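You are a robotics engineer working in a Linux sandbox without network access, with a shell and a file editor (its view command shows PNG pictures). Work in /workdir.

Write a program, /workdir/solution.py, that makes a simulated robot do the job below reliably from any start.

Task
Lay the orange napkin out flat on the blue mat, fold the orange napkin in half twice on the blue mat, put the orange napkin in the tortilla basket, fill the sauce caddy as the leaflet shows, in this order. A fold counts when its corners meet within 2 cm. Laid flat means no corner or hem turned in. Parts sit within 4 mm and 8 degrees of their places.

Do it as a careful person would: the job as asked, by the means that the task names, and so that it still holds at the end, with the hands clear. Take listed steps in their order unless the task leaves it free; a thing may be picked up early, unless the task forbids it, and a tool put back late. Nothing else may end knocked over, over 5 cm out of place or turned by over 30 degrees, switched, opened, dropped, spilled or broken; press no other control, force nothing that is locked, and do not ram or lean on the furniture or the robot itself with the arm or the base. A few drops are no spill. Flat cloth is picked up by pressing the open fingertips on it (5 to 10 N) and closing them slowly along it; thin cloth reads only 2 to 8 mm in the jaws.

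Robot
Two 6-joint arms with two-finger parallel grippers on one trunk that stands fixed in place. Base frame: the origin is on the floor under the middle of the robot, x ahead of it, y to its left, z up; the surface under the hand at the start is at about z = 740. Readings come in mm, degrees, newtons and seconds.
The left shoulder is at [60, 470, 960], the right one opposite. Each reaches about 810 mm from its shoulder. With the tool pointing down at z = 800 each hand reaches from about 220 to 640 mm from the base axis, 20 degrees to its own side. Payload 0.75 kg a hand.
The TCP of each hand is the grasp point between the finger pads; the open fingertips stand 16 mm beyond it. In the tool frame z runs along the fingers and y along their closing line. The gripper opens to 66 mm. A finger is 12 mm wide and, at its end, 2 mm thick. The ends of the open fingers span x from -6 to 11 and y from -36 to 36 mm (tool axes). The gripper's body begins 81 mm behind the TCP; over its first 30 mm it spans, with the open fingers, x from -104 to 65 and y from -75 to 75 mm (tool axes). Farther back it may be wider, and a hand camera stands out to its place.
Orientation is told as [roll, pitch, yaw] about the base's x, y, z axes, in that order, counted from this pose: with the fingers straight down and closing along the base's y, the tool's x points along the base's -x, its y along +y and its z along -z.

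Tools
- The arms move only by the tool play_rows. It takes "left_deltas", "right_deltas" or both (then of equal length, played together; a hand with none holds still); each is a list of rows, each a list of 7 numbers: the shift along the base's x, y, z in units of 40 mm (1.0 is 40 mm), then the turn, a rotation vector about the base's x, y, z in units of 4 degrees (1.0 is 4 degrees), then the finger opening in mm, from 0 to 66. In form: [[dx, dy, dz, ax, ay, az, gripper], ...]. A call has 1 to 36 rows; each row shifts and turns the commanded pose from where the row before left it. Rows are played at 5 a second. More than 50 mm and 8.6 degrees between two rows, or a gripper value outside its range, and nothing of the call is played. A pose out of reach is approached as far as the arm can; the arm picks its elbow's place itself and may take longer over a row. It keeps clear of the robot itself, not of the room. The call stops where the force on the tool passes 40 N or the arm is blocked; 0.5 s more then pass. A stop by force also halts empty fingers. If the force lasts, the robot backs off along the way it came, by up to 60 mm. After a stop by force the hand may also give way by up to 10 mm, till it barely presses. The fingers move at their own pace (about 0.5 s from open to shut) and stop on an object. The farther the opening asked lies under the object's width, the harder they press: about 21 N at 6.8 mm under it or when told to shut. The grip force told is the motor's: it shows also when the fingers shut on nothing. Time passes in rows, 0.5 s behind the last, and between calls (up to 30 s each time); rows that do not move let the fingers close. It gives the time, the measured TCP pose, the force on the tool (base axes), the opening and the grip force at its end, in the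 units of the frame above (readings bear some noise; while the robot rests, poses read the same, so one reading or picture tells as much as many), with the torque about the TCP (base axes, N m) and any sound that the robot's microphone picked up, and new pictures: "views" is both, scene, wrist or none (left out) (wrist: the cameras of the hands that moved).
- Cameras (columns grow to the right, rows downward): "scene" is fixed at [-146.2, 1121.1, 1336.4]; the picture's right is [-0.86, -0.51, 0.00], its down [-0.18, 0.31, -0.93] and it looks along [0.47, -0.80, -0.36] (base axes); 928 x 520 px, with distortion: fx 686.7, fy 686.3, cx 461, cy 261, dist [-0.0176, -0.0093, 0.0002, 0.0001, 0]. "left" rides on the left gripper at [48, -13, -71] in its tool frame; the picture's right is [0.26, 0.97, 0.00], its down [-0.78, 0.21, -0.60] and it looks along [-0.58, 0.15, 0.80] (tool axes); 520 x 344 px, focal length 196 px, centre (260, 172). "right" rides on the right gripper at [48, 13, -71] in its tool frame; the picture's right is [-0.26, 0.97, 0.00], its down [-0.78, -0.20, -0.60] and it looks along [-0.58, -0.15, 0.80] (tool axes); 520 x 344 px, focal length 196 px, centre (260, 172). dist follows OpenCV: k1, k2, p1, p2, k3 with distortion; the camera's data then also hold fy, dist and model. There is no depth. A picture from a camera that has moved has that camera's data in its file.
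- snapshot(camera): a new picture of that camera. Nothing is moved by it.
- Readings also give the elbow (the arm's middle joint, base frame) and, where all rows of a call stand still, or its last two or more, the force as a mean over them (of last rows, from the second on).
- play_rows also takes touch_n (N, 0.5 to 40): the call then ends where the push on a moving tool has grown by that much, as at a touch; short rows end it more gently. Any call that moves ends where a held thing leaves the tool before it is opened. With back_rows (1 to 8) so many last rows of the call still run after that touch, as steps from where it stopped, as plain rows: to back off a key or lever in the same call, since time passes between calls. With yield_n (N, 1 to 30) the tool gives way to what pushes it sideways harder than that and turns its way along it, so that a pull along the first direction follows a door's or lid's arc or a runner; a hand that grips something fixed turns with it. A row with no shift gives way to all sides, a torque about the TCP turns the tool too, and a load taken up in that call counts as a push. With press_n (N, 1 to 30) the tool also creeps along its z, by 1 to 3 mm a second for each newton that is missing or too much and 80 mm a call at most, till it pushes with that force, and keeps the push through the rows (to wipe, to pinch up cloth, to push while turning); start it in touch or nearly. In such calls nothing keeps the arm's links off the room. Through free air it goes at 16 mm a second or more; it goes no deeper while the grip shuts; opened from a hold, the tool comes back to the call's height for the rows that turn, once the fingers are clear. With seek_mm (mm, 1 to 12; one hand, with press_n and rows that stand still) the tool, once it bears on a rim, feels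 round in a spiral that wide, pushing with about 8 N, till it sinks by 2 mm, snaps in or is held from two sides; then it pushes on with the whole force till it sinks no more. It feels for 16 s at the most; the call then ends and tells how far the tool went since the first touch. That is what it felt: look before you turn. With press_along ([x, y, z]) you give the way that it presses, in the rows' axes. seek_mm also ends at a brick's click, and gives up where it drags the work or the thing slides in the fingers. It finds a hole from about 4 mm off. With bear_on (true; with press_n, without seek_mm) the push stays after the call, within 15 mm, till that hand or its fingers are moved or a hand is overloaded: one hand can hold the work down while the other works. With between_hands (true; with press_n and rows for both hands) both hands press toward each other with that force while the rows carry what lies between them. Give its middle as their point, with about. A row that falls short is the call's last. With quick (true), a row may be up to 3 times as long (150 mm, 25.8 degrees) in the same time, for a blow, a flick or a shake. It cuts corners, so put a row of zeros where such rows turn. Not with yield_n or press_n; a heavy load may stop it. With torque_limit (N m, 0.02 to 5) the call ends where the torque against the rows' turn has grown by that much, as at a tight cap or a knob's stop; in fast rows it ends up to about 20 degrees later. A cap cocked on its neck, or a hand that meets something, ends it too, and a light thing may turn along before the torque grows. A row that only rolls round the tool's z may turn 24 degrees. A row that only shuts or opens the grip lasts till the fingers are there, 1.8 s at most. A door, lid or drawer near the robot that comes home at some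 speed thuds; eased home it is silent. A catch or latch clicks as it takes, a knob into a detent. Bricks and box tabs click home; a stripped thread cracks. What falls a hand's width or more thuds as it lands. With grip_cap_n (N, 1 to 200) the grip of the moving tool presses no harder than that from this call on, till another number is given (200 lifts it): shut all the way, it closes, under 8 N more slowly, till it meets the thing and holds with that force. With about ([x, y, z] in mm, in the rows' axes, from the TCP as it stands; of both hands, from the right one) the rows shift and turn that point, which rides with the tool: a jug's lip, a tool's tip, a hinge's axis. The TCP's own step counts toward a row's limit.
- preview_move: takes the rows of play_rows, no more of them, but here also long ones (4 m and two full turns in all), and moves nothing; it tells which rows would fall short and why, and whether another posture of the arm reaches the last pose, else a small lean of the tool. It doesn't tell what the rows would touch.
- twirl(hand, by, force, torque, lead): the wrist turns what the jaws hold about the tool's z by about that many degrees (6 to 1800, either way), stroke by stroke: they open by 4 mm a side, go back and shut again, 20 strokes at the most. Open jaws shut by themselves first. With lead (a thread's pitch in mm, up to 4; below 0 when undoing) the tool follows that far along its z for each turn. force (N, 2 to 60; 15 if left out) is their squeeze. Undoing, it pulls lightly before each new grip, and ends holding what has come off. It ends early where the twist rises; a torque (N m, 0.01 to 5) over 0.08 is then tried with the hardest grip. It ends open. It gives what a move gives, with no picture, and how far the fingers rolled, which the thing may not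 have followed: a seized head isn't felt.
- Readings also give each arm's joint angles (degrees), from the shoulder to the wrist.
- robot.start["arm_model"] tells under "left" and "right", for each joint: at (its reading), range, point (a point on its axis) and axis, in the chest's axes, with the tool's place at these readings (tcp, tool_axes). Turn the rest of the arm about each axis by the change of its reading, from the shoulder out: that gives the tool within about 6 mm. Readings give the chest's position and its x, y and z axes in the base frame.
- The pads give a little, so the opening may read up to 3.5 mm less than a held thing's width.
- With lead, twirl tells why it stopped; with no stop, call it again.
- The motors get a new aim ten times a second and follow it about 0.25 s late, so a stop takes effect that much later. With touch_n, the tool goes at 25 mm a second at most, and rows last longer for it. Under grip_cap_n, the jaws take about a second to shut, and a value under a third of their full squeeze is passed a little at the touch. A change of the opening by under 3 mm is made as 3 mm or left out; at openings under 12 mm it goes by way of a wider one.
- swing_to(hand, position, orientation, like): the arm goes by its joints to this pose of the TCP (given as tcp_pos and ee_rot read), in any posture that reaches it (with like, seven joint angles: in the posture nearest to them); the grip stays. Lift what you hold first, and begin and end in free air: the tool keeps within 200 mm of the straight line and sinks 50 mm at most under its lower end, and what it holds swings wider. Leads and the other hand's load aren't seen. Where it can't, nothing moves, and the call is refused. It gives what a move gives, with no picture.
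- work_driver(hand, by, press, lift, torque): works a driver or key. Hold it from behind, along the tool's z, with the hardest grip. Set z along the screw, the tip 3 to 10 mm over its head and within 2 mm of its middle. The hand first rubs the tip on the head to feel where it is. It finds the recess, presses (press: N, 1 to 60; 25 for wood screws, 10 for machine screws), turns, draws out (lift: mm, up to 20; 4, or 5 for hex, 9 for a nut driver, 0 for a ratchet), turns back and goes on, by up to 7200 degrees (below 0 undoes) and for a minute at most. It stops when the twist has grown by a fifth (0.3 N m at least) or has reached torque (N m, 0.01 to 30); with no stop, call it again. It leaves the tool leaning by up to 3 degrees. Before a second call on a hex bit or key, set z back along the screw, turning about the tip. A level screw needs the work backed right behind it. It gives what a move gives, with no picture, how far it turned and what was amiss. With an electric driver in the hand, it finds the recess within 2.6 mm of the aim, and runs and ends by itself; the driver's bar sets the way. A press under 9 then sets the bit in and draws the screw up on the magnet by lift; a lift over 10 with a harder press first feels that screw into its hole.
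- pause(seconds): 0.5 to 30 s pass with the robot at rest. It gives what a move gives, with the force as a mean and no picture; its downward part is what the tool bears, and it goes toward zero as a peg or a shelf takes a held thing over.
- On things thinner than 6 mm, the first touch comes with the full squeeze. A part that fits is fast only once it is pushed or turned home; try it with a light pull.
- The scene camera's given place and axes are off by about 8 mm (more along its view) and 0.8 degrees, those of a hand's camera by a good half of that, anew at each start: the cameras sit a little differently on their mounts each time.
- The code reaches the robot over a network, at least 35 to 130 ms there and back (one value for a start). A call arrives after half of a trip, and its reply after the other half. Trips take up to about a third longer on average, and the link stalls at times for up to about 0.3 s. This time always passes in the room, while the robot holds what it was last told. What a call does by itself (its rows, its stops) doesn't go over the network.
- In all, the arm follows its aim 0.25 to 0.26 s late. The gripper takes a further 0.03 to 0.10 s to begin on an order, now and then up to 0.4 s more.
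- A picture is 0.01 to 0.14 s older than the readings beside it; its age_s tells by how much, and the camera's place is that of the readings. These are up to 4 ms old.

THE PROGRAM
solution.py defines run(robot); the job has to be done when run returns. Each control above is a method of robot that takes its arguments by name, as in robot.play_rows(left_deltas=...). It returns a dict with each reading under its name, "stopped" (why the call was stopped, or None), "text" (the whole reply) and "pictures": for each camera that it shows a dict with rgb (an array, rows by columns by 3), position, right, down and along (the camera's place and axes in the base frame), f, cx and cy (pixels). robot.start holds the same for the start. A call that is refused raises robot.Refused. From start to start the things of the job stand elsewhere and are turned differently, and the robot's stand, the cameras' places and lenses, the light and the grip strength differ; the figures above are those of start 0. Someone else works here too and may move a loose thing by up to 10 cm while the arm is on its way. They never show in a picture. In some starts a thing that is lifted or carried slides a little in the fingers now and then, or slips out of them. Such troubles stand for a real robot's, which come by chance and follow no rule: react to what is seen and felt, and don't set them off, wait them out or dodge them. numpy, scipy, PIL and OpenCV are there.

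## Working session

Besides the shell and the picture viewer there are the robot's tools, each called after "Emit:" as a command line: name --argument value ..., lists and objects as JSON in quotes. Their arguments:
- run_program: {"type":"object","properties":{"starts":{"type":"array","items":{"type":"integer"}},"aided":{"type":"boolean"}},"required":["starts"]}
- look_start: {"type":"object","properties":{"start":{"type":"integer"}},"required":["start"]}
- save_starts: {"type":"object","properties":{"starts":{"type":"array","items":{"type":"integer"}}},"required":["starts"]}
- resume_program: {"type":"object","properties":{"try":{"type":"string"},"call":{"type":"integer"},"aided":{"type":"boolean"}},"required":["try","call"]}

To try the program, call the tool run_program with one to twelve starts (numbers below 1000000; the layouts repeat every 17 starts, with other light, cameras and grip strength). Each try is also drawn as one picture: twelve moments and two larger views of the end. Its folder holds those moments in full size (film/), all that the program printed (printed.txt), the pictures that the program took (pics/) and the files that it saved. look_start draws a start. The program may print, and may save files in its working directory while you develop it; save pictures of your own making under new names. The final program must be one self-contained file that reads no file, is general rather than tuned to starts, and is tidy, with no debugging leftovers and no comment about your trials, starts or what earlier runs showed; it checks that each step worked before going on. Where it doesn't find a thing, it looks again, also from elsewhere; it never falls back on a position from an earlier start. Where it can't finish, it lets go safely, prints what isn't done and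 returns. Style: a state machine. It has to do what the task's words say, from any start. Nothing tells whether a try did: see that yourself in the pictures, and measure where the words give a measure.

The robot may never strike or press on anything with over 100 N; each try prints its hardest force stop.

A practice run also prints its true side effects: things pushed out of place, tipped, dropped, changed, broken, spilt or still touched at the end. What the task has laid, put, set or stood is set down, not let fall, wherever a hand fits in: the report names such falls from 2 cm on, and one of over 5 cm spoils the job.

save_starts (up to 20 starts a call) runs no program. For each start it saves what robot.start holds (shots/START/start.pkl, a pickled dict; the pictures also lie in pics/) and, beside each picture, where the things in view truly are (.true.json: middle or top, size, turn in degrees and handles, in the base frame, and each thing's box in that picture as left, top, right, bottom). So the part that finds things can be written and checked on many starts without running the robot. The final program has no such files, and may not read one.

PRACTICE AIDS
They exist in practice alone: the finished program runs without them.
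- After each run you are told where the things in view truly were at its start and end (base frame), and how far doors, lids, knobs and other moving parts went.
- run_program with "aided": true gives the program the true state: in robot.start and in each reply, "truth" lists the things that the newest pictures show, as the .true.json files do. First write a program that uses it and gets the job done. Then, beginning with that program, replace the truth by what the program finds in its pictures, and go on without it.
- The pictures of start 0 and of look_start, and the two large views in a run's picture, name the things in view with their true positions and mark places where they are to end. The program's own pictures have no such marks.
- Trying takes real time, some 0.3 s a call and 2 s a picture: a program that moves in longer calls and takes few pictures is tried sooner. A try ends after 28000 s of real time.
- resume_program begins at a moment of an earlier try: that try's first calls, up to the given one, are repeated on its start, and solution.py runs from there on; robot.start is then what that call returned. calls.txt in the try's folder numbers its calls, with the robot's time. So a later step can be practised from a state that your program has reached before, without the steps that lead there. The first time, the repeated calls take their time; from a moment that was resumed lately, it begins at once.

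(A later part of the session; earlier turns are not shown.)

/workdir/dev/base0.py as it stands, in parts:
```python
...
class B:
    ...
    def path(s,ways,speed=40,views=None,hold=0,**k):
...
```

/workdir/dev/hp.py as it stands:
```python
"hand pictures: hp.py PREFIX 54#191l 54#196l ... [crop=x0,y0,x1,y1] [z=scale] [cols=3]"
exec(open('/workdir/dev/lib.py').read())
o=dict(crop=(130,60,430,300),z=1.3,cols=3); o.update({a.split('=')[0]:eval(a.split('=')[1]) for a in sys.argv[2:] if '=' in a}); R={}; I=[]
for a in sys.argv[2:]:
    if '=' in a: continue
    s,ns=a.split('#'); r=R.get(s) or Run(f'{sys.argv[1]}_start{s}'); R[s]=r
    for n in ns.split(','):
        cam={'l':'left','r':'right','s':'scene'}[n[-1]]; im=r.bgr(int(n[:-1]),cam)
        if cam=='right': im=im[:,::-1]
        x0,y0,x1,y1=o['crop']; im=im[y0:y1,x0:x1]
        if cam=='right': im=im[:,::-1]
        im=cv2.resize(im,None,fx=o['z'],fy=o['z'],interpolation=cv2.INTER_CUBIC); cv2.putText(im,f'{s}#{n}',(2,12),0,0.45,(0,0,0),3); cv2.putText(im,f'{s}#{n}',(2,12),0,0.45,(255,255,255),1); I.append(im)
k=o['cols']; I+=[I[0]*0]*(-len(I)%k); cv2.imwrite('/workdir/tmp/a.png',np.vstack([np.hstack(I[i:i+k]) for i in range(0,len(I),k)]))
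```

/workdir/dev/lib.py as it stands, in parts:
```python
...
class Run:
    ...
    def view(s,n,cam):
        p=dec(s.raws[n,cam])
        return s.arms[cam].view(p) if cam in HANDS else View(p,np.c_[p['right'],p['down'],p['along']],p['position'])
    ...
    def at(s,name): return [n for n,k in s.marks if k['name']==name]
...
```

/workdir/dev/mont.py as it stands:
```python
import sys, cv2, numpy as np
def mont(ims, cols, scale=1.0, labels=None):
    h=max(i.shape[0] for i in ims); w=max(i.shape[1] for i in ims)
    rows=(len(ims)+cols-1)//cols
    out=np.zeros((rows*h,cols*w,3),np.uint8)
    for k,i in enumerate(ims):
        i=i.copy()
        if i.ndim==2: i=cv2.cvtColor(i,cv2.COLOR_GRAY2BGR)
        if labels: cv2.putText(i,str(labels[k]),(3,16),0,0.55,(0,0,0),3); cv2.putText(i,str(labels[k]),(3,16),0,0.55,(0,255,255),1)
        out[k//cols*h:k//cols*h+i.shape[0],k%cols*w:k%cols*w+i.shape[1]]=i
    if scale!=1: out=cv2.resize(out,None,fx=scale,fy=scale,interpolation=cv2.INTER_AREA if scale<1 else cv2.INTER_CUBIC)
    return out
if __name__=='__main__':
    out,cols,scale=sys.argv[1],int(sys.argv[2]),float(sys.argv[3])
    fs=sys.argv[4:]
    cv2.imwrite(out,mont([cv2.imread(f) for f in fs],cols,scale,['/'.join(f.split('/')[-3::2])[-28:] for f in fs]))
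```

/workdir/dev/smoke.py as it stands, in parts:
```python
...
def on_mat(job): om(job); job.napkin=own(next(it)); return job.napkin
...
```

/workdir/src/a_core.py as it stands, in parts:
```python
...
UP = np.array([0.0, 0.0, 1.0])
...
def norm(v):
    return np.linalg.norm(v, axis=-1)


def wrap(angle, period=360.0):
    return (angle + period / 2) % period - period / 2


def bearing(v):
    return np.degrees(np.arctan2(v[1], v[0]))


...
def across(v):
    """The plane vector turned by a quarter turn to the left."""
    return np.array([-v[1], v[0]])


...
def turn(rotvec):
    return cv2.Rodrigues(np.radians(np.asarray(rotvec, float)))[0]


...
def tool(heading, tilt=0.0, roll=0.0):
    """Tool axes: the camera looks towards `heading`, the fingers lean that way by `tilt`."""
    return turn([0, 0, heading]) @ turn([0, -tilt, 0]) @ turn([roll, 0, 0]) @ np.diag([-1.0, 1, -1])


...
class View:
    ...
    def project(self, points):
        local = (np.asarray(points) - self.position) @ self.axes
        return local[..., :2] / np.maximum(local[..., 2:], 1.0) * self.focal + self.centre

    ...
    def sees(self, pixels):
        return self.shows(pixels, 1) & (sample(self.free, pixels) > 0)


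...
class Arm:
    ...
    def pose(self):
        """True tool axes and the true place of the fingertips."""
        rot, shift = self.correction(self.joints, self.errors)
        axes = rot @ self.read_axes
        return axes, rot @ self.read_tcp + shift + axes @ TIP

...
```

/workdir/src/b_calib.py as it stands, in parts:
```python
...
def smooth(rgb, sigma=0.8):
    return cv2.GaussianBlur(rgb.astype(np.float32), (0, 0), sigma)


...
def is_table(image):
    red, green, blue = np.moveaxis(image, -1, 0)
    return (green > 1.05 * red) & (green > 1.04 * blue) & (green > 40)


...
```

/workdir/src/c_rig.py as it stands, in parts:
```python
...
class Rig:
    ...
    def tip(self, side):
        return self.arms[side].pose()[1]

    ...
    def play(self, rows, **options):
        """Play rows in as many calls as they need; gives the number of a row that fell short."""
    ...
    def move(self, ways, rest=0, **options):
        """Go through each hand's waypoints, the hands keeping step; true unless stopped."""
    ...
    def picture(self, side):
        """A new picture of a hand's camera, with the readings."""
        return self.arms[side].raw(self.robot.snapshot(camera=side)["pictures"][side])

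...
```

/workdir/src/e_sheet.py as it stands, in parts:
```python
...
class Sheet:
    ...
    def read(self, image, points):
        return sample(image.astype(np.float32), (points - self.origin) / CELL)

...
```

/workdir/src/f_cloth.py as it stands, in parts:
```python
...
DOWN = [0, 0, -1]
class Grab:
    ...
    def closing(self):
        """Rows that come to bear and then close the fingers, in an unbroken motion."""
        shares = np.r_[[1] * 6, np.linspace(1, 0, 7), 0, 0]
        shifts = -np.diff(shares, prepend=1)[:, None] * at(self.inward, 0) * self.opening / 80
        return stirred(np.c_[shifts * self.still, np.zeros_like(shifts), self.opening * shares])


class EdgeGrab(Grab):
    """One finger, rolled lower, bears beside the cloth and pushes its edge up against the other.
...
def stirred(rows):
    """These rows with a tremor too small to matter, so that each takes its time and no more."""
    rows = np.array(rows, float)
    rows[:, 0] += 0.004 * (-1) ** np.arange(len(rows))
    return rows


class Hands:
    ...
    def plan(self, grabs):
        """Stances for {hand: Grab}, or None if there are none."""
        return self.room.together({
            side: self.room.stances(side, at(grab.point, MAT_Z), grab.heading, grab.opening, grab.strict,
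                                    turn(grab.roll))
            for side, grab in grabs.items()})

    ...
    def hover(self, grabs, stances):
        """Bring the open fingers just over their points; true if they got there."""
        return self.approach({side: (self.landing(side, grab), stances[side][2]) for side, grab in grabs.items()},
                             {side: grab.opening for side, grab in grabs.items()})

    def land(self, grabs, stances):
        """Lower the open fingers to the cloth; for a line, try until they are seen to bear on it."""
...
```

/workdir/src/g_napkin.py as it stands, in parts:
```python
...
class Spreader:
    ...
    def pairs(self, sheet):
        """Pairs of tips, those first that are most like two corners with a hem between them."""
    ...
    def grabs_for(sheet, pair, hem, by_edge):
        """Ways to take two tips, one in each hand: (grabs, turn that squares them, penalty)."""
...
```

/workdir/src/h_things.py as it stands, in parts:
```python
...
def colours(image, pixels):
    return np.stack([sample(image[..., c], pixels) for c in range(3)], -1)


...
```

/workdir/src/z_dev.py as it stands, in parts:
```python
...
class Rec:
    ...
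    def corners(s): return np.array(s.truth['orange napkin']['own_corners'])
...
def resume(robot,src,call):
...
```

```bash
cd /workdir; (python3 dev/t61.py 041; python3 dev/t61.py 027;  python3 dev/t61.py 037) | awk '{print $1,$2,$3,$4,$6,$8,$10,$12,$14,$16,$18,$NF}' | sort -k5,5n -k6,6n -k4,4 -k2,2n | awk '{printf "%s%s", $0, (NR%2? " | ":"\n")}' | cut -c1-200
```

```text
027 35 l ok 38 4 4>5 -4>-4 27 749>746 19 iw-90 | 027 35 r ok 38 4 3>3 12>12 20 750>748 37 iw-90
027 48 l ok 38 4 4>4 7>4 14 747>744 0 iw25 | 037 51 l BAD 38 5 5>-0 8>10 2 747>745 7 iw-83
037 51 l BAD 38 5 5>-1 11>12 11 747>744 0 iw9 | 037 52 l BAD 38 5 5>-1 12>9 18 745>745 7 iw39
037 53 r BAD 38 5 5>-0 6>8 9 746>745 7 iw91 | 037 53 r BAD 38 5 5>-1 3>3 11 747>747 18 iw7
037 54 l BAD 38 5 4>-3 5>-2 18 752>745 25 iw77 | 037 55 l BAD 38 5 5>-2 13>9 14 746>745 7 iw61
037 56 l BAD 38 5 5>-1 3>5 13 747>744 0 iw4 | 037 56 r BAD 38 5 4>-3 11>4 7 766>766 19 iw-90
037 56 r BAD 38 5 5>-1 3>5 11 747>744 -0 iw4 | 037 56 r BAD 38 5 5>-1 5>7 10 746>743 -0 iw5
041 57 r BAD 38 5 5>4 7>1 11 750>749 19 iw-88 | 041 57 r BAD 38 5 5>4 9>4 9 750>749 19 iw-88
041 57 r BAD 38 5 5>5 3>6 11 747>745 0 iw5 | 041 58 l BAD 38 5 5>5 2>-0 10 747>745 12 iw7
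041 58 l BAD 38 5 5>5 4>-3 8 748>745 1 iw43 | 041 59 l BAD 38 5 5>5 -5>-5 11 747>745 6 iw3
041 59 r BAD 38 5 5>5 -0>0 14 746>744 0 iw3 | 041 59 r BAD 38 5 5>5 2>-4 9 746>744 6 iw-59
041 60 r BAD 38 5 5>5 -2>-0 13 747>745 1 iw-5 | 041 60 r BAD 38 5 5>5 -5>-4 11 747>745 0 iw-7
041 61 l BAD 38 5 4>3 -2>-6 15 751>748 31 iw-179 | 041 61 l BAD 38 5 5>4 10>5 18 746>741 7 iw84
041 61 l BAD 38 5 5>5 7>6 10 747>742 0 iw3 | 041 61 l BAD 38 5 5>5 9>8 7 746>742 6 iw4
041 61 r BAD 38 5 5>5 6>7 5 748>747 12 iw84 | 041 61 r BAD 38 5 5>5 9>9 3 748>747 12 iw84
041 61 r BAD 38 5 5>6 8>9 5 748>747 12 iw87 | 041 62 l BAD 38 5 5>5 5>4 7 746>743 0 iw-2
041 62 r BAD 38 5 5>5 1>1 17 746>744 -0 iw-2 | 041 62 r BAD 38 5 5>5 7>8 12 746>744 0 iw-2
041 65 l BAD 38 5 5>5 8>7 12 747>743 0 iw-20 | 041 65 r BAD 38 5 5>3 1>-5 15 747>745 13 iw-180
041 65 r BAD 38 5 5>5 6>3 18 746>744 0 iw-53 | 041 65 r BAD 38 5 5>5 8>6 17 746>744 0 iw-52
041 66 l BAD 38 5 5>5 6>5 7 748>743 0 iw-6 | 041 66 r BAD 38 5 5>5 3>4 8 747>746 0 iw85
041 66 r BAD 38 5 5>5 7>7 9 746>744 -0 iw-6 | 041 67 l BAD 38 5 5>4 2>-2 16 748>744 1 iw64
027 40 r ok 38 5 5>-2 9>4 11 751>751 31 iw-89 | 027 44 l ok 38 5 4>0 8>14 6 746>746 19 iw-29
027 44 r ok 38 5 5>-1 8>8 23 748>747 25 iw-29 | 037 51 l ok 38 5 5>-1 12>10 3 747>746 13 iw52
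037 51 l ok 38 5 5>-1 1>1 8 747>744 1 iw3 | 037 51 l ok 38 5 5>-2 11>6 27 748>748 8 iw61
037 51 r ok 38 5 5>-0 18>19 10 747>744 -0 iw2 | 037 51 r ok 38 5 5>-1 13>13 13 747>746 -0 iw3
037 51 r ok 38 5 5>-3 -12>-17 27 747>745 7 iw-83 | 037 53 l ok 38 5 5>0 -2>4 10 749>746 13 iw-21
037 53 r ok 38 5 5>-1 3>3 10 748>746 12 iw-21 | 037 54 l ok 38 5 5>-1 7>10 11 748>743 0 iw1
037 54 l ok 38 5 5>0 10>13 8 746>745 0 iw-52 | 037 54 r ok 38 5 5>-0 0>4 10 745>744 1 iw77
037 54 r ok 38 5 5>-0 5>11 11 746>743 -0 iw1 | 037 54 r ok 38 5 5>-1 -4>-10 4 746>743 0 iw-52
037 55 l ok 38 5 5>-0 -3>1 6 748>747 24 iw-20 | 037 55 l ok 38 5 5>-1 -8>-7 25 747>747 19 iw5
037 55 r ok 38 5 5>-0 8>9 20 746>744 0 iw-11 | 037 55 r ok 38 5 5>-1 6>8 25 748>745 19 iw5
037 56 l ok 38 5 5>-1 3>3 12 747>746 0 iw-90 | 037 56 l ok 38 5 5>-1 5>6 12 746>745 0 iw5
037 56 l ok 38 5 5>-1 7>9 9 747>744 1 iw2 | 037 56 r ok 38 5 4>-3 6>0 13 750>746 32 iw-90
037 56 r ok 38 5 5>-1 3>4 14 747>743 6 iw2 | 037 56 r ok 38 5 5>-3 12>2 14 749>746 25 iw-89
037 56 r ok 38 5 5>-3 13>5 18 749>746 31 iw-84 | 041 57 l ok 38 5 4>4 5>-2 21 751>748 36 iw-177
041 57 l ok 38 5 5>5 -5>-7 6 746>744 0 iw2 | 041 57 l ok 38 5 5>5 2>5 11 745>744 -0 iw5
041 57 l ok 38 5 5>5 3>5 0 746>744 0 iw5 | 041 57 l ok 38 5 5>5 3>7 10 747>744 0 iw3
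041 57 l ok 38 5 5>6 5>11 10 748>747 31 iw-88 | 041 57 l ok 38 5 5>6 6>11 12 748>747 31 iw-88
041 57 r ok 38 5 5>5 -12>-12 6 746>746 0 iw-1 | 041 57 r ok 38 5 5>5 -9>-6 12 747>745 0 iw3
041 57 r ok 38 5 5>6 5>8 6 748>747 19 iw64 | 041 58 l ok 38 5 5>5 3>-3 9 746>745 -0 iw40
041 59 l ok 38 5 5>4 11>6 9 748>747 19 iw-180 | 041 59 l ok 38 5 5>5 -3>-5 15 746>743 -0 iw3
041 59 r ok 38 5 5>5 3>4 3 748>744 6 iw3 | 041 59 r ok 38 5 5>6 -1>2 15 748>744 0 iw40
041 59 r ok 38 5 6>4 12>7 14 746>745 13 iw-180 | 041 61 l ok 38 5 4>3 11>6 18 744>744 34 iw91
041 61 l ok 38 5 5>4 7>2 18 749>743 30 iw90 | 041 61 r ok 38 5 5>5 10>10 14 747>744 0 iw3
041 61 r ok 38 5 5>5 2>1 21 747>747 6 iw91 | 041 61 r ok 38 5 5>6 10>11 0 748>747 19 iw90
041 62 l ok 38 5 4>3 10>6 14 751>750 29 iw94 | 041 62 l ok 38 5 5>6 -7>-6 10 748>747 13 iw-109
041 62 l ok 38 5 5>6 2>2 10 747>744 0 iw9 | 041 62 r ok 38 5 3>2 3>-2 19 750>747 28 iw-109
041 62 r ok 38 5 4>4 4>2 14 749>747 29 iw-89 | 041 62 r ok 38 5 5>4 1>-2 11 748>747 36 iw-81
041 62 r ok 38 5 5>5 -4>-6 10 746>744 1 iw88 | 041 62 r ok 38 5 5>5 2>4 1 746>744 0 iw9
041 63 r ok 38 5 5>6 5>9 22 747>744 0 iw44 | 041 64 r ok 38 5 5>5 -3>2 12 747>744 7 iw-10
041 64 r ok 38 5 5>5 4>6 7 748>746 24 iw3 | 041 65 l ok 38 5 5>4 -0>-4 13 747>746 19 iw-178
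041 65 l ok 38 5 5>4 -0>-4 15 748>746 19 iw-180 | 041 65 l ok 38 5 5>4 -0>-4 8 748>747 25 iw178
041 65 l ok 38 5 5>4 0>-7 11 748>746 24 iw-180 | 041 65 l ok 38 5 5>4 2>-4 12 747>746 19 iw-180
041 65 l ok 38 5 5>4 2>-5 12 747>746 19 iw-177 | 041 65 l ok 38 5 5>5 13>17 12 747>746 19 iw-52
041 65 l ok 38 5 5>5 19>20 12 747>746 19 iw-53 | 041 65 r ok 38 5 5>4 4>0 4 747>744 7 iw178
041 66 l ok 38 5 5>5 7>8 10 747>743 0 iw-5 | 041 66 r ok 38 5 5>5 9>11 8 747>744 -0 iw-5
041 67 l ok 38 5 5>5 5>4 12 747>744 0 iw9 | 041 67 r ok 38 5 5>5 -2>-1 10 748>745 0 iw-44
027 41 r ok 38 8 8>-0 -3>-2 4 749>747 24 iw-21 | 027 44 r ok 38 8 7>-1 9>5 21 750>747 37 iw-95
027 40 l ok 45 4 4>4 7>10 12 747>746 6 iw7 | 027 40 r ok 45 4 3>5 -18>-10 2 747>747 12 iw7
027 44 l ok 45 5 5>-1 9>11 6 747>745 12 iw-8 | 027 44 r ok 45 5 5>-1 2>3 22 746>746 13 iw-8
027 40 l ok 45 8 8>3 8>8 12 750>748 25 iw-85 | 027 40 r ok 45 8 8>-1 11>6 2 751>749 18 iw-85
027 50 r ok 45 8 8>0 21>20 18 749>744 13 iw82 | 
```

```bash
cd /workdir; python3 dev/tops.py 041 64#76,89,104 65#195,214,233,248,263 57#116,180 59#98,292 62#92,176 66#101,140 half=175 res=1.4 cols=4
```

```text
(no output)
```

View /workdir/tmp/a.png

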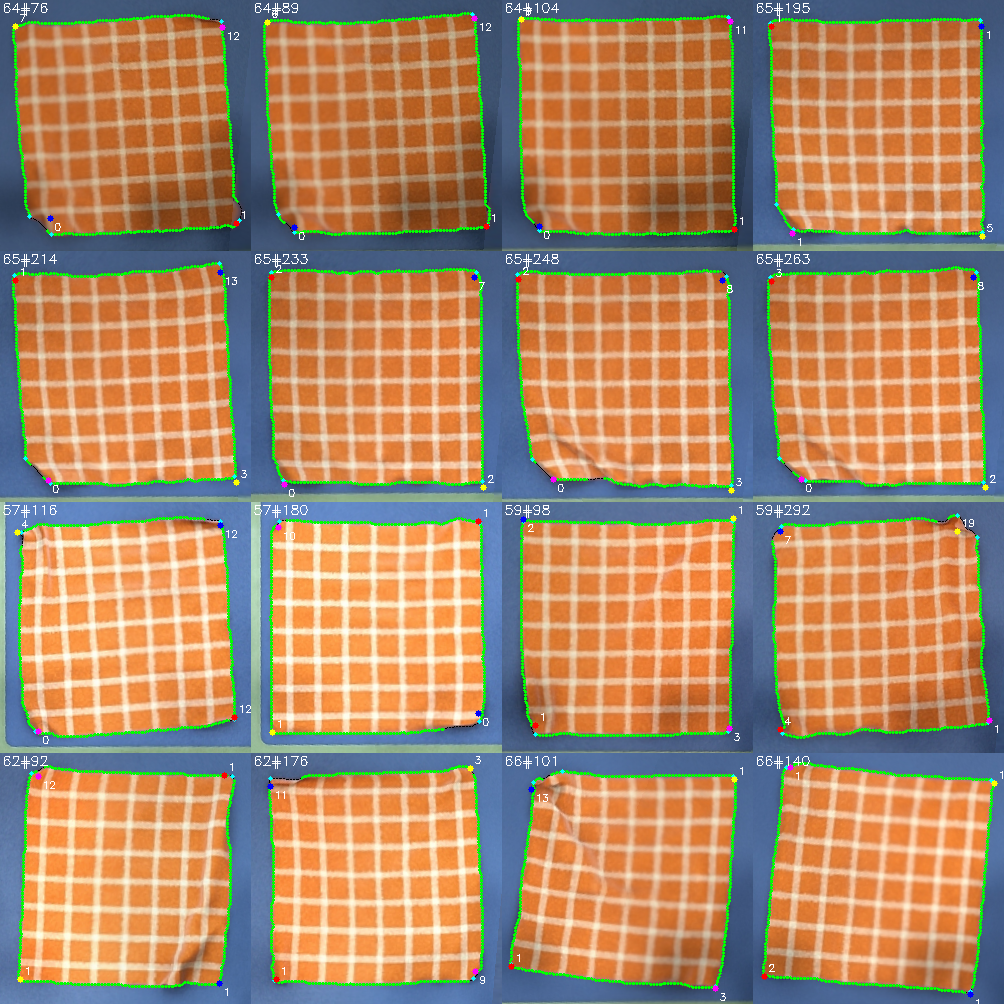

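```bash
cd /workdir; cat > dev/t63.py <<'E'
"outcome of edge lifts"
exec(open('/workdir/dev/lib.py').read())
rows=[]
for p in sys.argv[1:]:
  for d in sorted(glob.glob(f'/workdir/runs/{p}_*')):
    r=Run(os.path.basename(d)); P={}; taut=None; prev=None; opt={}
    for n,k in r.marks:
        if k['name']=='two': P={}; taut=None; two=k
        if k['name']=='one': taut=None
        if k['name']=='pinch' and k['_st']=='spread': P[k['s']]=k
        if k['name']=='taut': taut=k['span']; opt={a:b for a,b in k.items() if a not in('name','span')}
        if k['name']=='look':
            if taut and two['edge'] and k['area']>88:
                c=r.corners[n]; far=c[np.argsort(-c[:,0])[:2]]; near=c[np.argsort(c[:,0])[:2]]; far=far[np.argsort(-far[:,1])]; near=near[np.argsort(-near[:,1])]
                flip=abs(wrap(bearing(P['l']['_inward'])+two['psi']))<90
                print(r.num,'#%d'%n,'flip' if flip else 'same',opt or 'dip%d'%(11*(r.num%2)),'prev%.0f'%prev,'T%.0f'%taut,P['l']['k']+P['r']['k'],'farz',(far[:,2]-742).round().astype(int),'nearz',(near[:,2]-742).round().astype(int),'blunt',k['blunt'].round().astype(int),'sides',k['sides'].round().astype(int))
            taut=None; prev=k['area']
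E
python3 dev/t63.py 041 | sort -k3,4; cat > tmp/q.py <<'E'
exec(open('/workdir/dev/lib.py').read())
for d in sorted(glob.glob('/workdir/runs/041_*')):
    r=Run(os.path.basename(d)); n=r.at('look')[1]; v=r.view(n,'right'); xs=np.arange(150,330,2.); px=v.project(np.c_[xs,xs*0-60,xs*0+740]); t=is_table(colours(smooth(v.rgb),px))&v.sees(px)
    print(r.num,r.mat.round(),xs[t][[0,-1]] if t.any() else None,end=' | ')
E
python3 tmp/q.py
```

```text
58 #115 flip dip0 prev85 T265 SE farz [3 4] nearz [1 3] blunt [4 5 3 4] sides [294 290 284 287]
60 #103 flip dip0 prev81 T271 SE farz [11  8] nearz [2 1] blunt [3 6 3 5] sides [296 301 295 297]
62 #176 flip dip0 prev77 T263 EE farz [11  3] nearz [1 9] blunt [ 5 11  5  1] sides [293 296 288 286]
62 #206 flip dip0 prev86 T270 EE farz [8 6] nearz [9 1] blunt [ 2  4 10  1] sides [285 299 284 291]
62 #92 flip dip0 prev62 T266 EE farz [12  1] nearz [1 1] blunt [ 2  6  1 10] sides [286 293 284 299]
64 #76 flip dip0 prev74 T270 EE farz [ 7 12] nearz [0 1] blunt [23  3  9  3] sides [292 297 293 295]
66 #101 flip dip0 prev52 T268 ES farz [13  1] nearz [1 3] blunt [ 5  7  4 13] sides [294 295 283 282]
66 #140 flip dip0 prev88 T265 ES farz [1 1] nearz [2 1] blunt [2 4 1 8] sides [296 298 294 300]
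66 #155 flip dip0 prev98 T271 EE farz [1 9] nearz [10  1] blunt [6 2 4 7] sides [295 300 290 302]
68 #83 flip dip0 prev60 T269 SE farz [1 8] nearz [1 1] blunt [2 6 5 1] sides [292 293 293 293]
57 #116 flip dip11 prev77 T269 ES farz [ 4 12] nearz [ 0 12] blunt [14  5  8  7] sides [293 290 284 292]
57 #165 flip dip11 prev86 T269 SE farz [21  8] nearz [1 5] blunt [12  0 13  7] sides [286 273 289 279]
57 #180 flip dip11 prev90 T270 EE farz [10  1] nearz [1 0] blunt [ 2 10  5 10] sides [297 289 294 299]
57 #195 flip dip11 prev97 T270 EE farz [ 5 10] nearz [0 1] blunt [9 4 6 1] sides [295 284 293 297]
59 #292 flip dip11 prev38 T248 SE farz [ 7 19] nearz [4 1] blunt [ 5  3 18 10] sides [290 291 284 295]
59 #98 flip dip11 prev45 T269 EE farz [2 1] nearz [1 3] blunt [9 4 1 3] sides [285 299 297 299]
65 #195 flip dip11 prev55 T271 SS farz [1 1] nearz [1 5] blunt [17  1  2  3] sides [287 297 297 294]
67 #124 flip dip11 prev86 T271 EE farz [4 1] nearz [3 4] blunt [3 1 4 1] sides [296 297 296 296]
64 #104 same dip0 prev98 T270 EE farz [ 9 11] nearz [0 1] blunt [17  4  2  3] sides [294 301 297 297]
64 #123 same dip0 prev99 T269 SE farz [ 8 11] nearz [1 1] blunt [6 4 4 4] sides [299 301 299 297]
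64 #89 same dip0 prev97 T269 EE farz [ 6 12] nearz [0 1] blunt [18  2  4  2] sides [293 300 297 295]
57 #131 same dip11 prev95 T243 EE farz [ 9 18] nearz [ 1 13] blunt [13  9 11  6] sides [286 291 269 295]
59 #113 same dip11 prev97 T270 EE farz [2 1] nearz [1 3] blunt [6 4 2 3] sides [289 299 297 299]
65 #214 same dip11 prev97 T270 ES farz [ 1 13] nearz [0 3] blunt [22  2  4  2] sides [291 300 295 294]
65 #233 same dip11 prev97 T270 ES farz [2 7] nearz [0 2] blunt [13  3  7  5] sides [292 300 297 297]
65 #248 same dip11 prev97 T265 EE farz [2 8] nearz [0 3] blunt [21  2  5  4] sides [281 299 295 291]
65 #263 same dip11 prev95 T268 EE farz [3 8] nearz [0 2] blunt [21  2  6  5] sides [287 301 295 289]
65 #278 same dip11 prev96 T268 EE farz [3 1] nearz [0 3] blunt [20  3 14  4] sides [287 299 295 295]
57 [484. -76.   0.] [254. 290.] | 58 [480. -73.  -0.] [264. 288.] | 59 [432. -25.  -0.] [204. 240.] | 60 [430. -25.  -0.] [196. 238.] | 61 [441. -23.   0.] [210. 248.] | 62 [434. -24.  -0.] [202. 242.] | 63 [441. -73.  -0.] [230. 248.] | 64 [436. -23.   0.] [204. 244.] | 65 [443. -24.   0.] [212. 250.] | 66 [440. -23.   0.] [208. 246.] | 67 [435. -26.  -0.] [204. 244.] | 68 [442. -24.   0.] [212. 248.] | 
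```

```bash
cd /workdir; cat > dev/t64.py <<'E'
"fold 2: corners before and after (x away, y left), ordered L1 left-top, L2 left-bottom, L3 right-bottom, L4 right-top"
exec(open('/workdir/dev/lib.py').read())
for p in sys.argv[1:]:
  for d in sorted(glob.glob(f'/workdir/runs/{p}_*')):
    r=Run(os.path.basename(d)); c0=None; flat=None
    for n,k in r.marks:
        if k['name']=='state' and k['to']=='fold_once': flat=r.corners[n]
        if k['name']=='state' and k['to']=='fold_twice': c0=r.corners[n]; W={}; n0=n; L={}
        if k['name']=='pinch' and c0 is not None: W[k['s']]=(k['n'],float(k['w'][2]))
        if k['name']=='look' and c0 is not None:
            if k['st']=='check_folded' and flat is not None:
                c=r.corners[n]; top=np.argsort(flat[:,0])[:2]; bot=np.argsort(flat[:,0])[2:]; top=top[np.argsort(-c0[top,1])]; bot=bot[np.argsort(-c0[bot,1])]; o=[top[0],bot[0],bot[1],top[1]]
                f=lambda v:'%3.0f,%3.0f'%tuple(v[:2])
                print(p,r.num,'#%d'%n0,'before L',f(c0[o[0]]-c0[o[1]]),'R',f(c0[o[3]]-c0[o[2]]),'len%.0f'%norm(c0[o[1]]-c0[o[2]]),W,'after',' | '.join(f(c[i]-c[o[1]])+' z%.0f'%(c[i,2]-742) for i in o),'D%.0f'%norm(c[:,None]-c).max(),k['sides'].round().astype(int))
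            c0=None
E
python3 dev/t64.py 027 037 041; ls runs | cut -c1-3 | uniq -c | tr '\n' ' '
```

```text
027 34 #159 before L   7,  4 R  -9, -4 len279 {'l': (0, 2.4)} after   5, 28 z23 |   0,  0 z16 |   3, 16 z7 |  -5, 16 z1 D29 [156 147 149 149]
027 45 #301 before L  -1,  9 R   2, -8 len275 {'l': (0, 1.9)} after   7, 36 z14 |   0,  0 z1 |  -2, 17 z3 |   1, 12 z1 D39 [151 154 141 151]
027 46 #163 before L  -3,  5 R  10, -9 len283 {'l': (0, 1.7)} after   6,238 z4 |   0,  0 z14 | -15,  1 z1 |   6,-11 z1 D249 [220 154 172 146]
027 46 #269 before L   1, 13 R   8, -8 len274 {'l': (0, 2.0)} after   1,  6 z11 |   0,  0 z4 |  -3,  2 z10 |  13, -3 z1 D19 [153 155 146 150]
027 47 #264 before L  14, 11 R   0,  5 len287 {'l': (0, 1.6)} after  14, 11 z13 |   0,  0 z6 |   6,  9 z1 |   6, 14 z1 D19 [148 150 148 149]
027 48 #169 before L -11, 18 R   0, -4 len275 {'l': (0, 2.2)} after -18, 72 z16 |   0,  0 z16 | -15,  0 z15 | -13,  2 z1 D74 [147 148 144 152]
027 48 #326 before L   4, -4 R   5, -2 len281 {'l': (0, 2.4)} after  -2, 20 z13 |   0,  0 z2 |  -6, 20 z4 |  -2, 20 z3 D23 [149 155 139 146]
027 50 #154 before L -11,  5 R  -1, -2 len282 {'l': (0, 1.6)} after -13, 42 z17 |   0,  0 z23 |  -8, 10 z1 |  -5,  4 z7 D44 [149 151 147 150]
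037 52 #215 before L -14, 16 R   0, -3 len271 {'l': (1, 3.2), 'r': (0, 1.6)} after   0, 24 z1 |   0,  0 z7 |  -7,-10 z6 |  -3, -8 z9 D35 [150 149 145 151]
037 55 #182 before L   6,-12 R  21, -1 len273 {'l': (0, 2.4), 'r': (0, 1.6)} after  41, -9 z0 |   0,  0 z9 |   8,-20 z7 |  35,-19 z24 D43 [133 159 131 149]
041 59 #147 before L  25, -3 R  11,  6 len297 {'l': (0, 1.7), 'r': (0, 1.9)} after  47, 11 z9 |   0,  0 z1 | -21, -4 z1 |   9,  2 z5 D70 [151 164 145 160]
041 62 #294 before L  11,-35 R   9, -9 len288 {'l': (1, 2.2), 'r': (0, 1.7)} after  17, 40 z1 |   0,  0 z1 |  -1,  5 z1 |  -4,  9 z8 D43 [153 153 149 151]
041 66 #200 before L   8,-12 R  10, -5 len294 {'l': (0, 2.2), 'r': (0, 1.6)} after  14,  9 z1 |   0,  0 z1 |   1, -5 z1 |   7, -6 z1 D19 [151 154 147 153]
041 68 #117 before L  15,  6 R  12,  6 len298 {'l': (1, 1.7), 'r': (0, 2.0)} after  20,  1 z5 |   0,  0 z1 |  17,-28 z1 |  49,-28 z1 D56 [154 168 148 158]
      1 002       4 003      10 004      12 005       1 006       1 007       1 008       1 009       1 010       1 011       1 012       1 013       1 014       1 015       1 016       1 017      12 018       1 019       1 020       1 021       1 022       1 023       8 024      12 026      12 027       1 028       1 029       1 030       1 031       1 032       1 033       1 034       1 035       1 036       6 037       1 038       1 039       1 040      12 041 
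```

```bash
cd /workdir; cat > dev/t65.py <<'E'
"first-fold nudges: measured strips against truth, and what the nudges did"
exec(open('/workdir/dev/lib.py').read())
f=lambda v:'%3.0f,%3.0f'%tuple(v[:2])
for p in sys.argv[1:]:
  for d in sorted(glob.glob(f'/workdir/runs/{p}_*')):
    r=Run(os.path.basename(d)); flat=None; last=None; cnt=0
    for n,k in r.marks:
        if k['name']=='state' and k['to']=='fold_once': flat=r.corners[n]; last=None; cnt=0
        if k['name']=='nudged' and last is not None: nud=k
        if k['name']=='strips' and cnt<4:
            c=r.corners[n]; top=np.argsort(flat[:,0])[:2]; bot=np.argsort(flat[:,0])[2:]; top=top[np.argsort(-c[top,1])]; bot=bot[np.argsort(-c[bot,1])]
            s='%d #%d'%(r.num,n)+' mm %s'%np.round(k['mm']).astype(int)+' true L '+f(c[top[0]]-c[bot[0]])+' R '+f(c[top[1]]-c[bot[1]])+' z%s'%(c[[top[0],bot[0],top[1],bot[1]],2]-742).astype(int)
            if last is not None and nud: s+=' | cmd %s %s top %s %s bot %s %s'%(nud.get('l'),nud.get('r'),*[f(c[i]-last[i]) for i in (*top,*bot)])
            print(s); last=c; nud=None; cnt+=1
E
python3 dev/t65.py 041
```

```text
57 #233 mm [20 -1 -6  0] true L   5,-11 R   0, -2 z[2 1 8 1]
57 #242 mm [11 -2  0  8] true L  -5,-29 R  11,-13 z[1 1 5 1] | cmd [-10.0, -13.0] [14.0, -13.0] top -10,-18  11,-11 bot   0,  0   0,  0
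57 #249 mm [12 -1 -1  9] true L  -5,-29 R  11,-13 z[1 1 5 1] | cmd [-1.0, -1.0] [1.0, -1.0] top   0,  0   0,  0 bot   0,  0   0,  0
57 #258 mm [12  0  2 10] true L  -5,-30 R  13,-12 z[1 1 6 1] | cmd [-2.0, -1.0] [1.0, -1.0] top   0, -1   2,  1 bot   0,  0   0,  0
58 #137 mm [-6 16  8 26] true L  22,  4 R  23,  6 z[5 1 6 7]
58 #146 mm [-8 12  3  4] true L  35, 18 R  -7, 27 z[14  1  5  7] | cmd [9.0, 17.0] [-21.0, 17.0] top  13, 14 -30, 21 bot   0,  0   0,  0
58 #155 mm [26 18  4  4] true L  37, 19 R  -6, 33 z[16  1  4  7] | cmd [9.0, 4.0] [2.0, 4.0] top   2,  1   1,  6 bot   0,  0   0,  0
58 #164 mm [24  7  2 11] true L  24, 10 R   0, 18 z[6 1 7 7] | cmd [-16.0, -11.0] [5.0, -12.0] top -13, -9   7,-15 bot   0,  0   1,  0
59 #139 mm [22 20 14 22] true L  29, -4 R  24,  5 z[2 2 5 2]
59 #147 mm [12  3  7  9] true L  25, -3 R  11,  6 z[2 1 5 2] | cmd [-11.0, -0.0] [-11.0, -0.0] top  -4,  1 -13,  1 bot   0,  0   0,  0
60 #127 mm [ 2  2 -4  2] true L  -2, -1 R  -4,  2 z[9 3 1 1]
60 #134 mm [2 2 2 7] true L   0, -5 R   5,  2 z[9 3 2 1] | cmd [4.0, -3.0] [11.0, -3.0] top   2, -5   9,  0 bot   0, -1   0,  0
60 #143 mm [6 6 4 8] true L   4, -6 R   5,  4 z[8 3 2 1] | cmd [6.0, 3.0] [2.0, 3.0] top   4,  0   0,  2 bot   0,  1   0,  0
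60 #151 mm [6 5 1 8] true L   4, -6 R   5,  4 z[8 3 2 1]
62 #259 mm [24 24 12 23] true L  27,-29 R  19, -7 z[16  2  2  0]
62 #268 mm [12  8 -2 10] true L  13,-32 R  10, -8 z[17  2  6  0] | cmd [-14.0, -1.0] [-13.0, -1.0] top -14, -3  -9, -1 bot   0,  0   0,  0
62 #277 mm [12  9 -2  9] true L  11,-34 R  10, -8 z[16  2  6  0] | cmd [-2.0, -1.0] [1.0, -1.0] top  -2, -2   0,  0 bot   0,  0   0,  0
62 #286 mm [11 10 -1 11] true L  11,-35 R   9, -9 z[16  2  7  0] | cmd [-1.0, -1.0] [1.0, -1.0] top   0, -1  -1, -1 bot   0,  0   0,  0
64 #147 mm [-1 -6 30  1] true L  -1, -4 R  -1, -1 z[2 1 5 1]
64 #156 mm [ 8  4  0 10] true L   9, -7 R  12, -4 z[2 2 5 1] | cmd [9.0, 0.0] [9.0, 0.0] top   9, -3  13, -3 bot  -1,  0   0,  0
64 #165 mm [9 0 2 9] true L   8, -8 R  12, -3 z[2 2 5 1] | cmd [2.0, 1.0] [0.0, 1.0] top  -1, -1   0,  1 bot   0,  0   0,  0
64 #170 mm [8 6 0 9] true L   8, -8 R  12, -3 z[2 2 5 1] | cmd [1.0, 0.0] [1.0, 0.0] top   0,  0   0,  0 bot   0,  0   0,  0
66 #187 mm [17  6 19 22] true L  15,-15 R  24,-11 z[11  1  1  1]
66 #195 mm [10 -2  6 10] true L   8,-12 R  10, -6 z[11  1  1  1] | cmd [-7.0, 3.0] [-12.0, 3.0] top  -7,  3 -14,  5 bot   0,  0   0,  0
66 #200 mm [10  0 12 10] true L   8,-12 R  10, -5 z[11  1  1  1] | cmd [0.0, -0.0] [0.0, -0.0] top   0,  0   0,  1 bot   0,  0   0,  0
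67 #148 mm [22 14 12 24] true L  23, -7 R  24, -2 z[5 1 8 1]
67 #156 mm [11 -1 -2 12] true L  10, -8 R  11,  0 z[ 5  1 10  1] | cmd [-13.0, 0.0] [-14.0, 0.0] top -13, -1 -13,  2 bot   0,  0   0,  0
67 #165 mm [11  0  0 12] true L  10, -7 R  11,  0 z[ 5  1 10  1] | cmd [-1.0, 0.0] [-2.0, 0.0] top   0,  1   0,  0 bot   0,  0   0,  0
67 #174 mm [12 -2  0 12] true L  11, -8 R  11,  1 z[ 5  1 10  1] | cmd [-1.0, 0.0] [-2.0, 0.0] top   0, -1   0,  1 bot  -1,  0   0,  0
68 #108 mm [ 0 -8 -2 16] true L  -3, -8 R  24, -8 z[1 1 2 1]
68 #117 mm [13 14 -2 10] true L  15,  6 R  12,  6 z[1 2 2 1] | cmd [14.0, 11.0] [-6.0, 11.0] top  18, 14 -12, 14 bot   0,  0   0,  0
```

```bash
cd /workdir; grep -m6 "to=spread" runs/041_start60/dev.txt; cat dev/build.sh; cat > dev/g5.py <<'E'
def run(robot):
    job,state=resume(robot,'041_start60',59); job.st='spread'; globals()['JOB']=job
    try:
        hands,rig=job.hands,job.rig; sheet=job.on_mat(); sp=job.spreader
        pair,hem=sp.pairs(sheet)[0]; G=[g for g,sw,p in sp.grabs_for(sheet,pair,hem,True) if abs(sw)<60][0]
        g0=G['right']; edge=g0.point-8*g0.inward; iw=g0.inward
        def trial(edge,reach,roll,tilt,steps=None,press=7):
            g=EdgeGrab(edge,iw,reach); g.roll=roll*at(-across(iw),0)
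            st=hands.plan({'right':g})['right']; st={'right':(0,st[1],turn(g.roll)@tool(st[1],tilt))}
            hands.hover({'right':g},st); hands.land({'right':g},st); out=[]
            if steps:
                rig.play({'right':stirred([[0]*6+[g.opening]]*6)},press_n=press,press_along=DOWN); rig.picture('right'); out.append(REC.n)
                for o in steps:
                    rig.play({'right':stirred([[0]*6+[o]]*3)},press_n=press,press_along=DOWN); rig.picture('right'); out.append((REC.n,rig.arms['right'].width,rig.tip('right').round(1).tolist()))
            else:
                rig.play({'right':g.closing()},press_n=press,press_along=DOWN); rig.picture('right'); out.append(REC.n)
            rig.move({'right':[pose(rig.tip('right')+14*UP,pace=7),pose()]}); w=rig.arms['right'].width
            print(reach,roll,tilt,press,'w',w,out,REC.state().split(' ')[0])
            rig.move({'right':[pose(grip=40),pose(),pose(rig.tip('right')+40*UP)]}); return w>0.4
        if not trial(edge,27,5,0):
            if not trial(edge,27,5,0,[30,22,15,0]):
                for v in ((27,9,0),(27,2,0),(27,5,20),(36,5,0)):
                    if trial(edge,*v): break
    except Exception: print(traceback.format_exc()[-600:])
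E
dev/build.sh dev/g5.py
```

```text
== state to=spread n=30 t=38.5 
== state to=spread n=43 t=68.2 
== state to=spread n=59 t=101.5 
== state to=spread n=77 t=134.4 
== state to=spread n=100 t=175.7 
#!/bin/bash
# build.sh [experiment file] : dev build;  build.sh final : clean build
cd /workdir
if [ "$1" == final ]; then cat src/[a-y]_*.py | grep -v '# dev$' > solution.py; grep -n 'OPT\|note(' solution.py | grep -v 'def note\|\.note(' ; else cat src/[a-y]_*.py src/z_dev.py $1 > solution.py; fi
python3 -m py_compile solution.py && wc -l solution.py
2644 solution.py
```

Emit:
resume_program --try "041_start60" --call 59 --aided true

```text
start 60: the program ran to its end; ended at 131 s after 23 calls; force stops 0; side effects: none; picture: runs/042_start60/film.png
truly, at the start (base frame, mm): orange napkin middle [587.0, 296.0, 753.0], its own corners [[525.0, 366.0, 755.0], [542.0, 254.0, 742.0], [633.0, 287.0, 770.0], [664.0, 394.0, 741.0]], 32% lying open; blue mat top [435.0, -25.0, 742.0], turned -90.0 degrees; tortilla basket top [365.0, 345.0, 745.0], turned -99.0 degrees; sauce caddy middle [468.0, -459.0, 770.0], turned -111.0 degrees; red sauce bottle middle [327.0, -444.0, 801.0], turned -94.0 degrees; green sauce bottle middle [504.0, -286.0, 801.0], turned -124.0 degrees; yellow sauce bottle middle [268.0, -276.0, 801.0], turned -46.0 degrees; salt shaker middle [249.0, -380.0, 774.0], turned -177.0 degrees; pepper shaker middle [261.0, -466.0, 774.0], turned 154.0 degrees; chili shaker middle [319.0, -373.0, 774.0], turned -65.0 degrees; tortilla basket middle [365.0, 345.0, 757.0], turned -99.0 degrees
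truly, at the end (base frame, mm): orange napkin middle [430.0, -19.0, 748.0], its own corners [[325.0, 133.0, 747.0], [283.0, -157.0, 747.0], [575.0, -142.0, 756.0], [550.0, 132.0, 743.0]], 83% lying open; blue mat top [435.0, -25.0, 742.0], turned -90.0 degrees; sauce caddy middle [468.0, -459.0, 770.0], turned -111.0 degrees; red sauce bottle middle [327.0, -444.0, 801.0], turned -94.0 degrees; green sauce bottle middle [504.0, -286.0, 801.0], turned -124.0 degrees; yellow sauce bottle middle [268.0, -276.0, 801.0], turned -46.0 degrees; salt shaker middle [249.0, -380.0, 774.0], turned -177.0 degrees; pepper shaker middle [261.0, -466.0, 774.0], turned 154.0 degrees; chili shaker middle [319.0, -373.0, 774.0], turned -65.0 degrees; tortilla basket middle [365.0, 345.0, 757.0], turned -99.0 degrees
27 5 0 7 w 0.0 [7] C[[326,133,747],[288,-156,745],[576,-139,759],[550,132,743]]
27 5 0 7 w 1.6 [13, (15, 30.4, [290.2, -145.4, 745.9]), (17, 22.9, [288.4, -145.1, 745.7]), (19, 15.2, [290.1, -146.9, 745.1]), (21, 7.8, [290.2, -146.3, 745.0])] C[[325,133,747],[294,-156,764],[575,-142,756],[550,132,743]]
```

```bash
cd /workdir; python3 dev/hp.py 042 60#7r,13r,15r,17r,19r,21r "crop=(190,120,350,230)" z=2.2 cols=3; sed -n 6,30p runs/042_start60/dev.txt | cut -c1-170
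```

```text
4 play_ w3 t 110.0   l [ 353  328 1028] [  2  -3 -66] F[ 4 -2  1] w65.7 r [ 292 -131  775] [-8  0 82] F[1 0 2] w37.8 C [[326,133,747],[290,-156,745],[576,-139,759],[550,1
5 play_ w2 t 111.2   r [ 290 -129  760] [-8 -1 82] F[0 0 3] w37.5 C [[326,133,747],[290,-156,745],[576,-139,759],[550,132,743]] 0.81 
6 play_ w8 t 114.8 {'press_n': 7, 'press_along': [0, 0, -1]}  r [ 287 -128  759] [-8 -1 82] F[-3 -2  8] w0.0 C [[326,133,747],[291,-156,742],[576,-139,759],[550,132,743]]
7 snaps w2 t None {'camera': 'right'}  C [[326,133,747],[291,-156,742],[576,-139,759],[550,132,743]] 0.81 
8 play_ w3 t 116.2   r [ 286 -131  775] [-8  0 82] F[ 0  0 -2] w0.0 C [[326,133,747],[288,-156,745],[576,-139,759],[550,132,743]] 0.81 
9 play_ w2 t 117.8   r [ 289 -129  817] [-8  0 82] F[-1  0 -3] w40.0 C [[326,133,747],[288,-156,745],[576,-139,759],[550,132,743]] 0.81 
10 play_ w3 t 120.2   l [ 352  327 1029] [  3  -3 -66] F[ 3 -1  1] w65.7 r [ 290 -131  774] [-8 -1 82] F[0 1 2] w36.9 C [[326,133,747],[288,-156,745],[576,-139,759],[550,
11 play_ w1 t 121.1   r [ 291 -130  761] [-8 -1 82] F[1 0 2] w36.9 C [[326,133,747],[288,-156,745],[576,-139,759],[550,132,743]] 0.81 
12 play_ w3 t 122.9 {'press_n': 7, 'press_along': [0, 0, -1]}  r [ 291 -130  760] [-8 -1 82] F[0 0 8] w37.2 C [[326,133,747],[288,-156,745],[576,-139,759],[550,132,743]] 
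13 snaps w1 t None {'camera': 'right'}  C [[326,133,747],[288,-156,745],[576,-139,759],[550,132,743]] 0.81 
14 play_ w2 t 124.1 {'press_n': 7, 'press_along': [0, 0, -1]}  r [ 291 -130  760] [-8 -1 82] F[-4 -5 13] w30.4 C [[326,133,747],[288,-156,745],[576,-139,759],[550,132,743
15 snaps w1 t None {'camera': 'right'}  C [[326,133,747],[288,-156,745],[576,-139,759],[550,132,743]] 0.81 
16 play_ w3 t 125.3 {'press_n': 7, 'press_along': [0, 0, -1]}  r [ 289 -130  760] [-8 -1 82] F[-5 -2  8] w22.9 C [[326,133,747],[288,-156,744],[576,-139,759],[550,132,743
17 snaps w1 t None {'camera': 'right'}  C [[326,133,747],[288,-156,744],[576,-139,759],[550,132,743]] 0.81 
18 play_ w3 t 126.6 {'press_n': 7, 'press_along': [0, 0, -1]}  r [ 291 -132  759] [-8 -1 82] F[-5 -6 14] w15.2 C [[326,133,747],[288,-156,743],[576,-139,759],[550,132,743
19 snaps w1 t None {'camera': 'right'}  C [[326,133,747],[288,-156,743],[576,-139,759],[550,132,743]] 0.81 
20 play_ w3 t 127.8 {'press_n': 7, 'press_along': [0, 0, -1]}  r [ 291 -131  759] [-8 -1 82] F[-4 -4  9] w7.8 C [[326,133,747],[291,-156,744],[576,-139,759],[550,132,743]
21 snaps w2 t None {'camera': 'right'}  C [[326,133,747],[291,-156,744],[576,-139,759],[550,132,743]] 0.81 
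22 play_ w4 t 129.2   r [ 291 -133  778] [-8  0 82] F[ 1  1 -2] w1.6 C [[325,133,747],[294,-156,764],[575,-142,756],[550,132,743]] 0.82 
   miss {'r': [-0.9, -1.5, 5.2]}
23 play_ w3 t 130.7   r [ 293 -132  820] [-8  0 82] F[-1  0 -3] w40.3 C [[325,133,747],[283,-157,747],[575,-142,756],[550,132,743]] 0.83 
```

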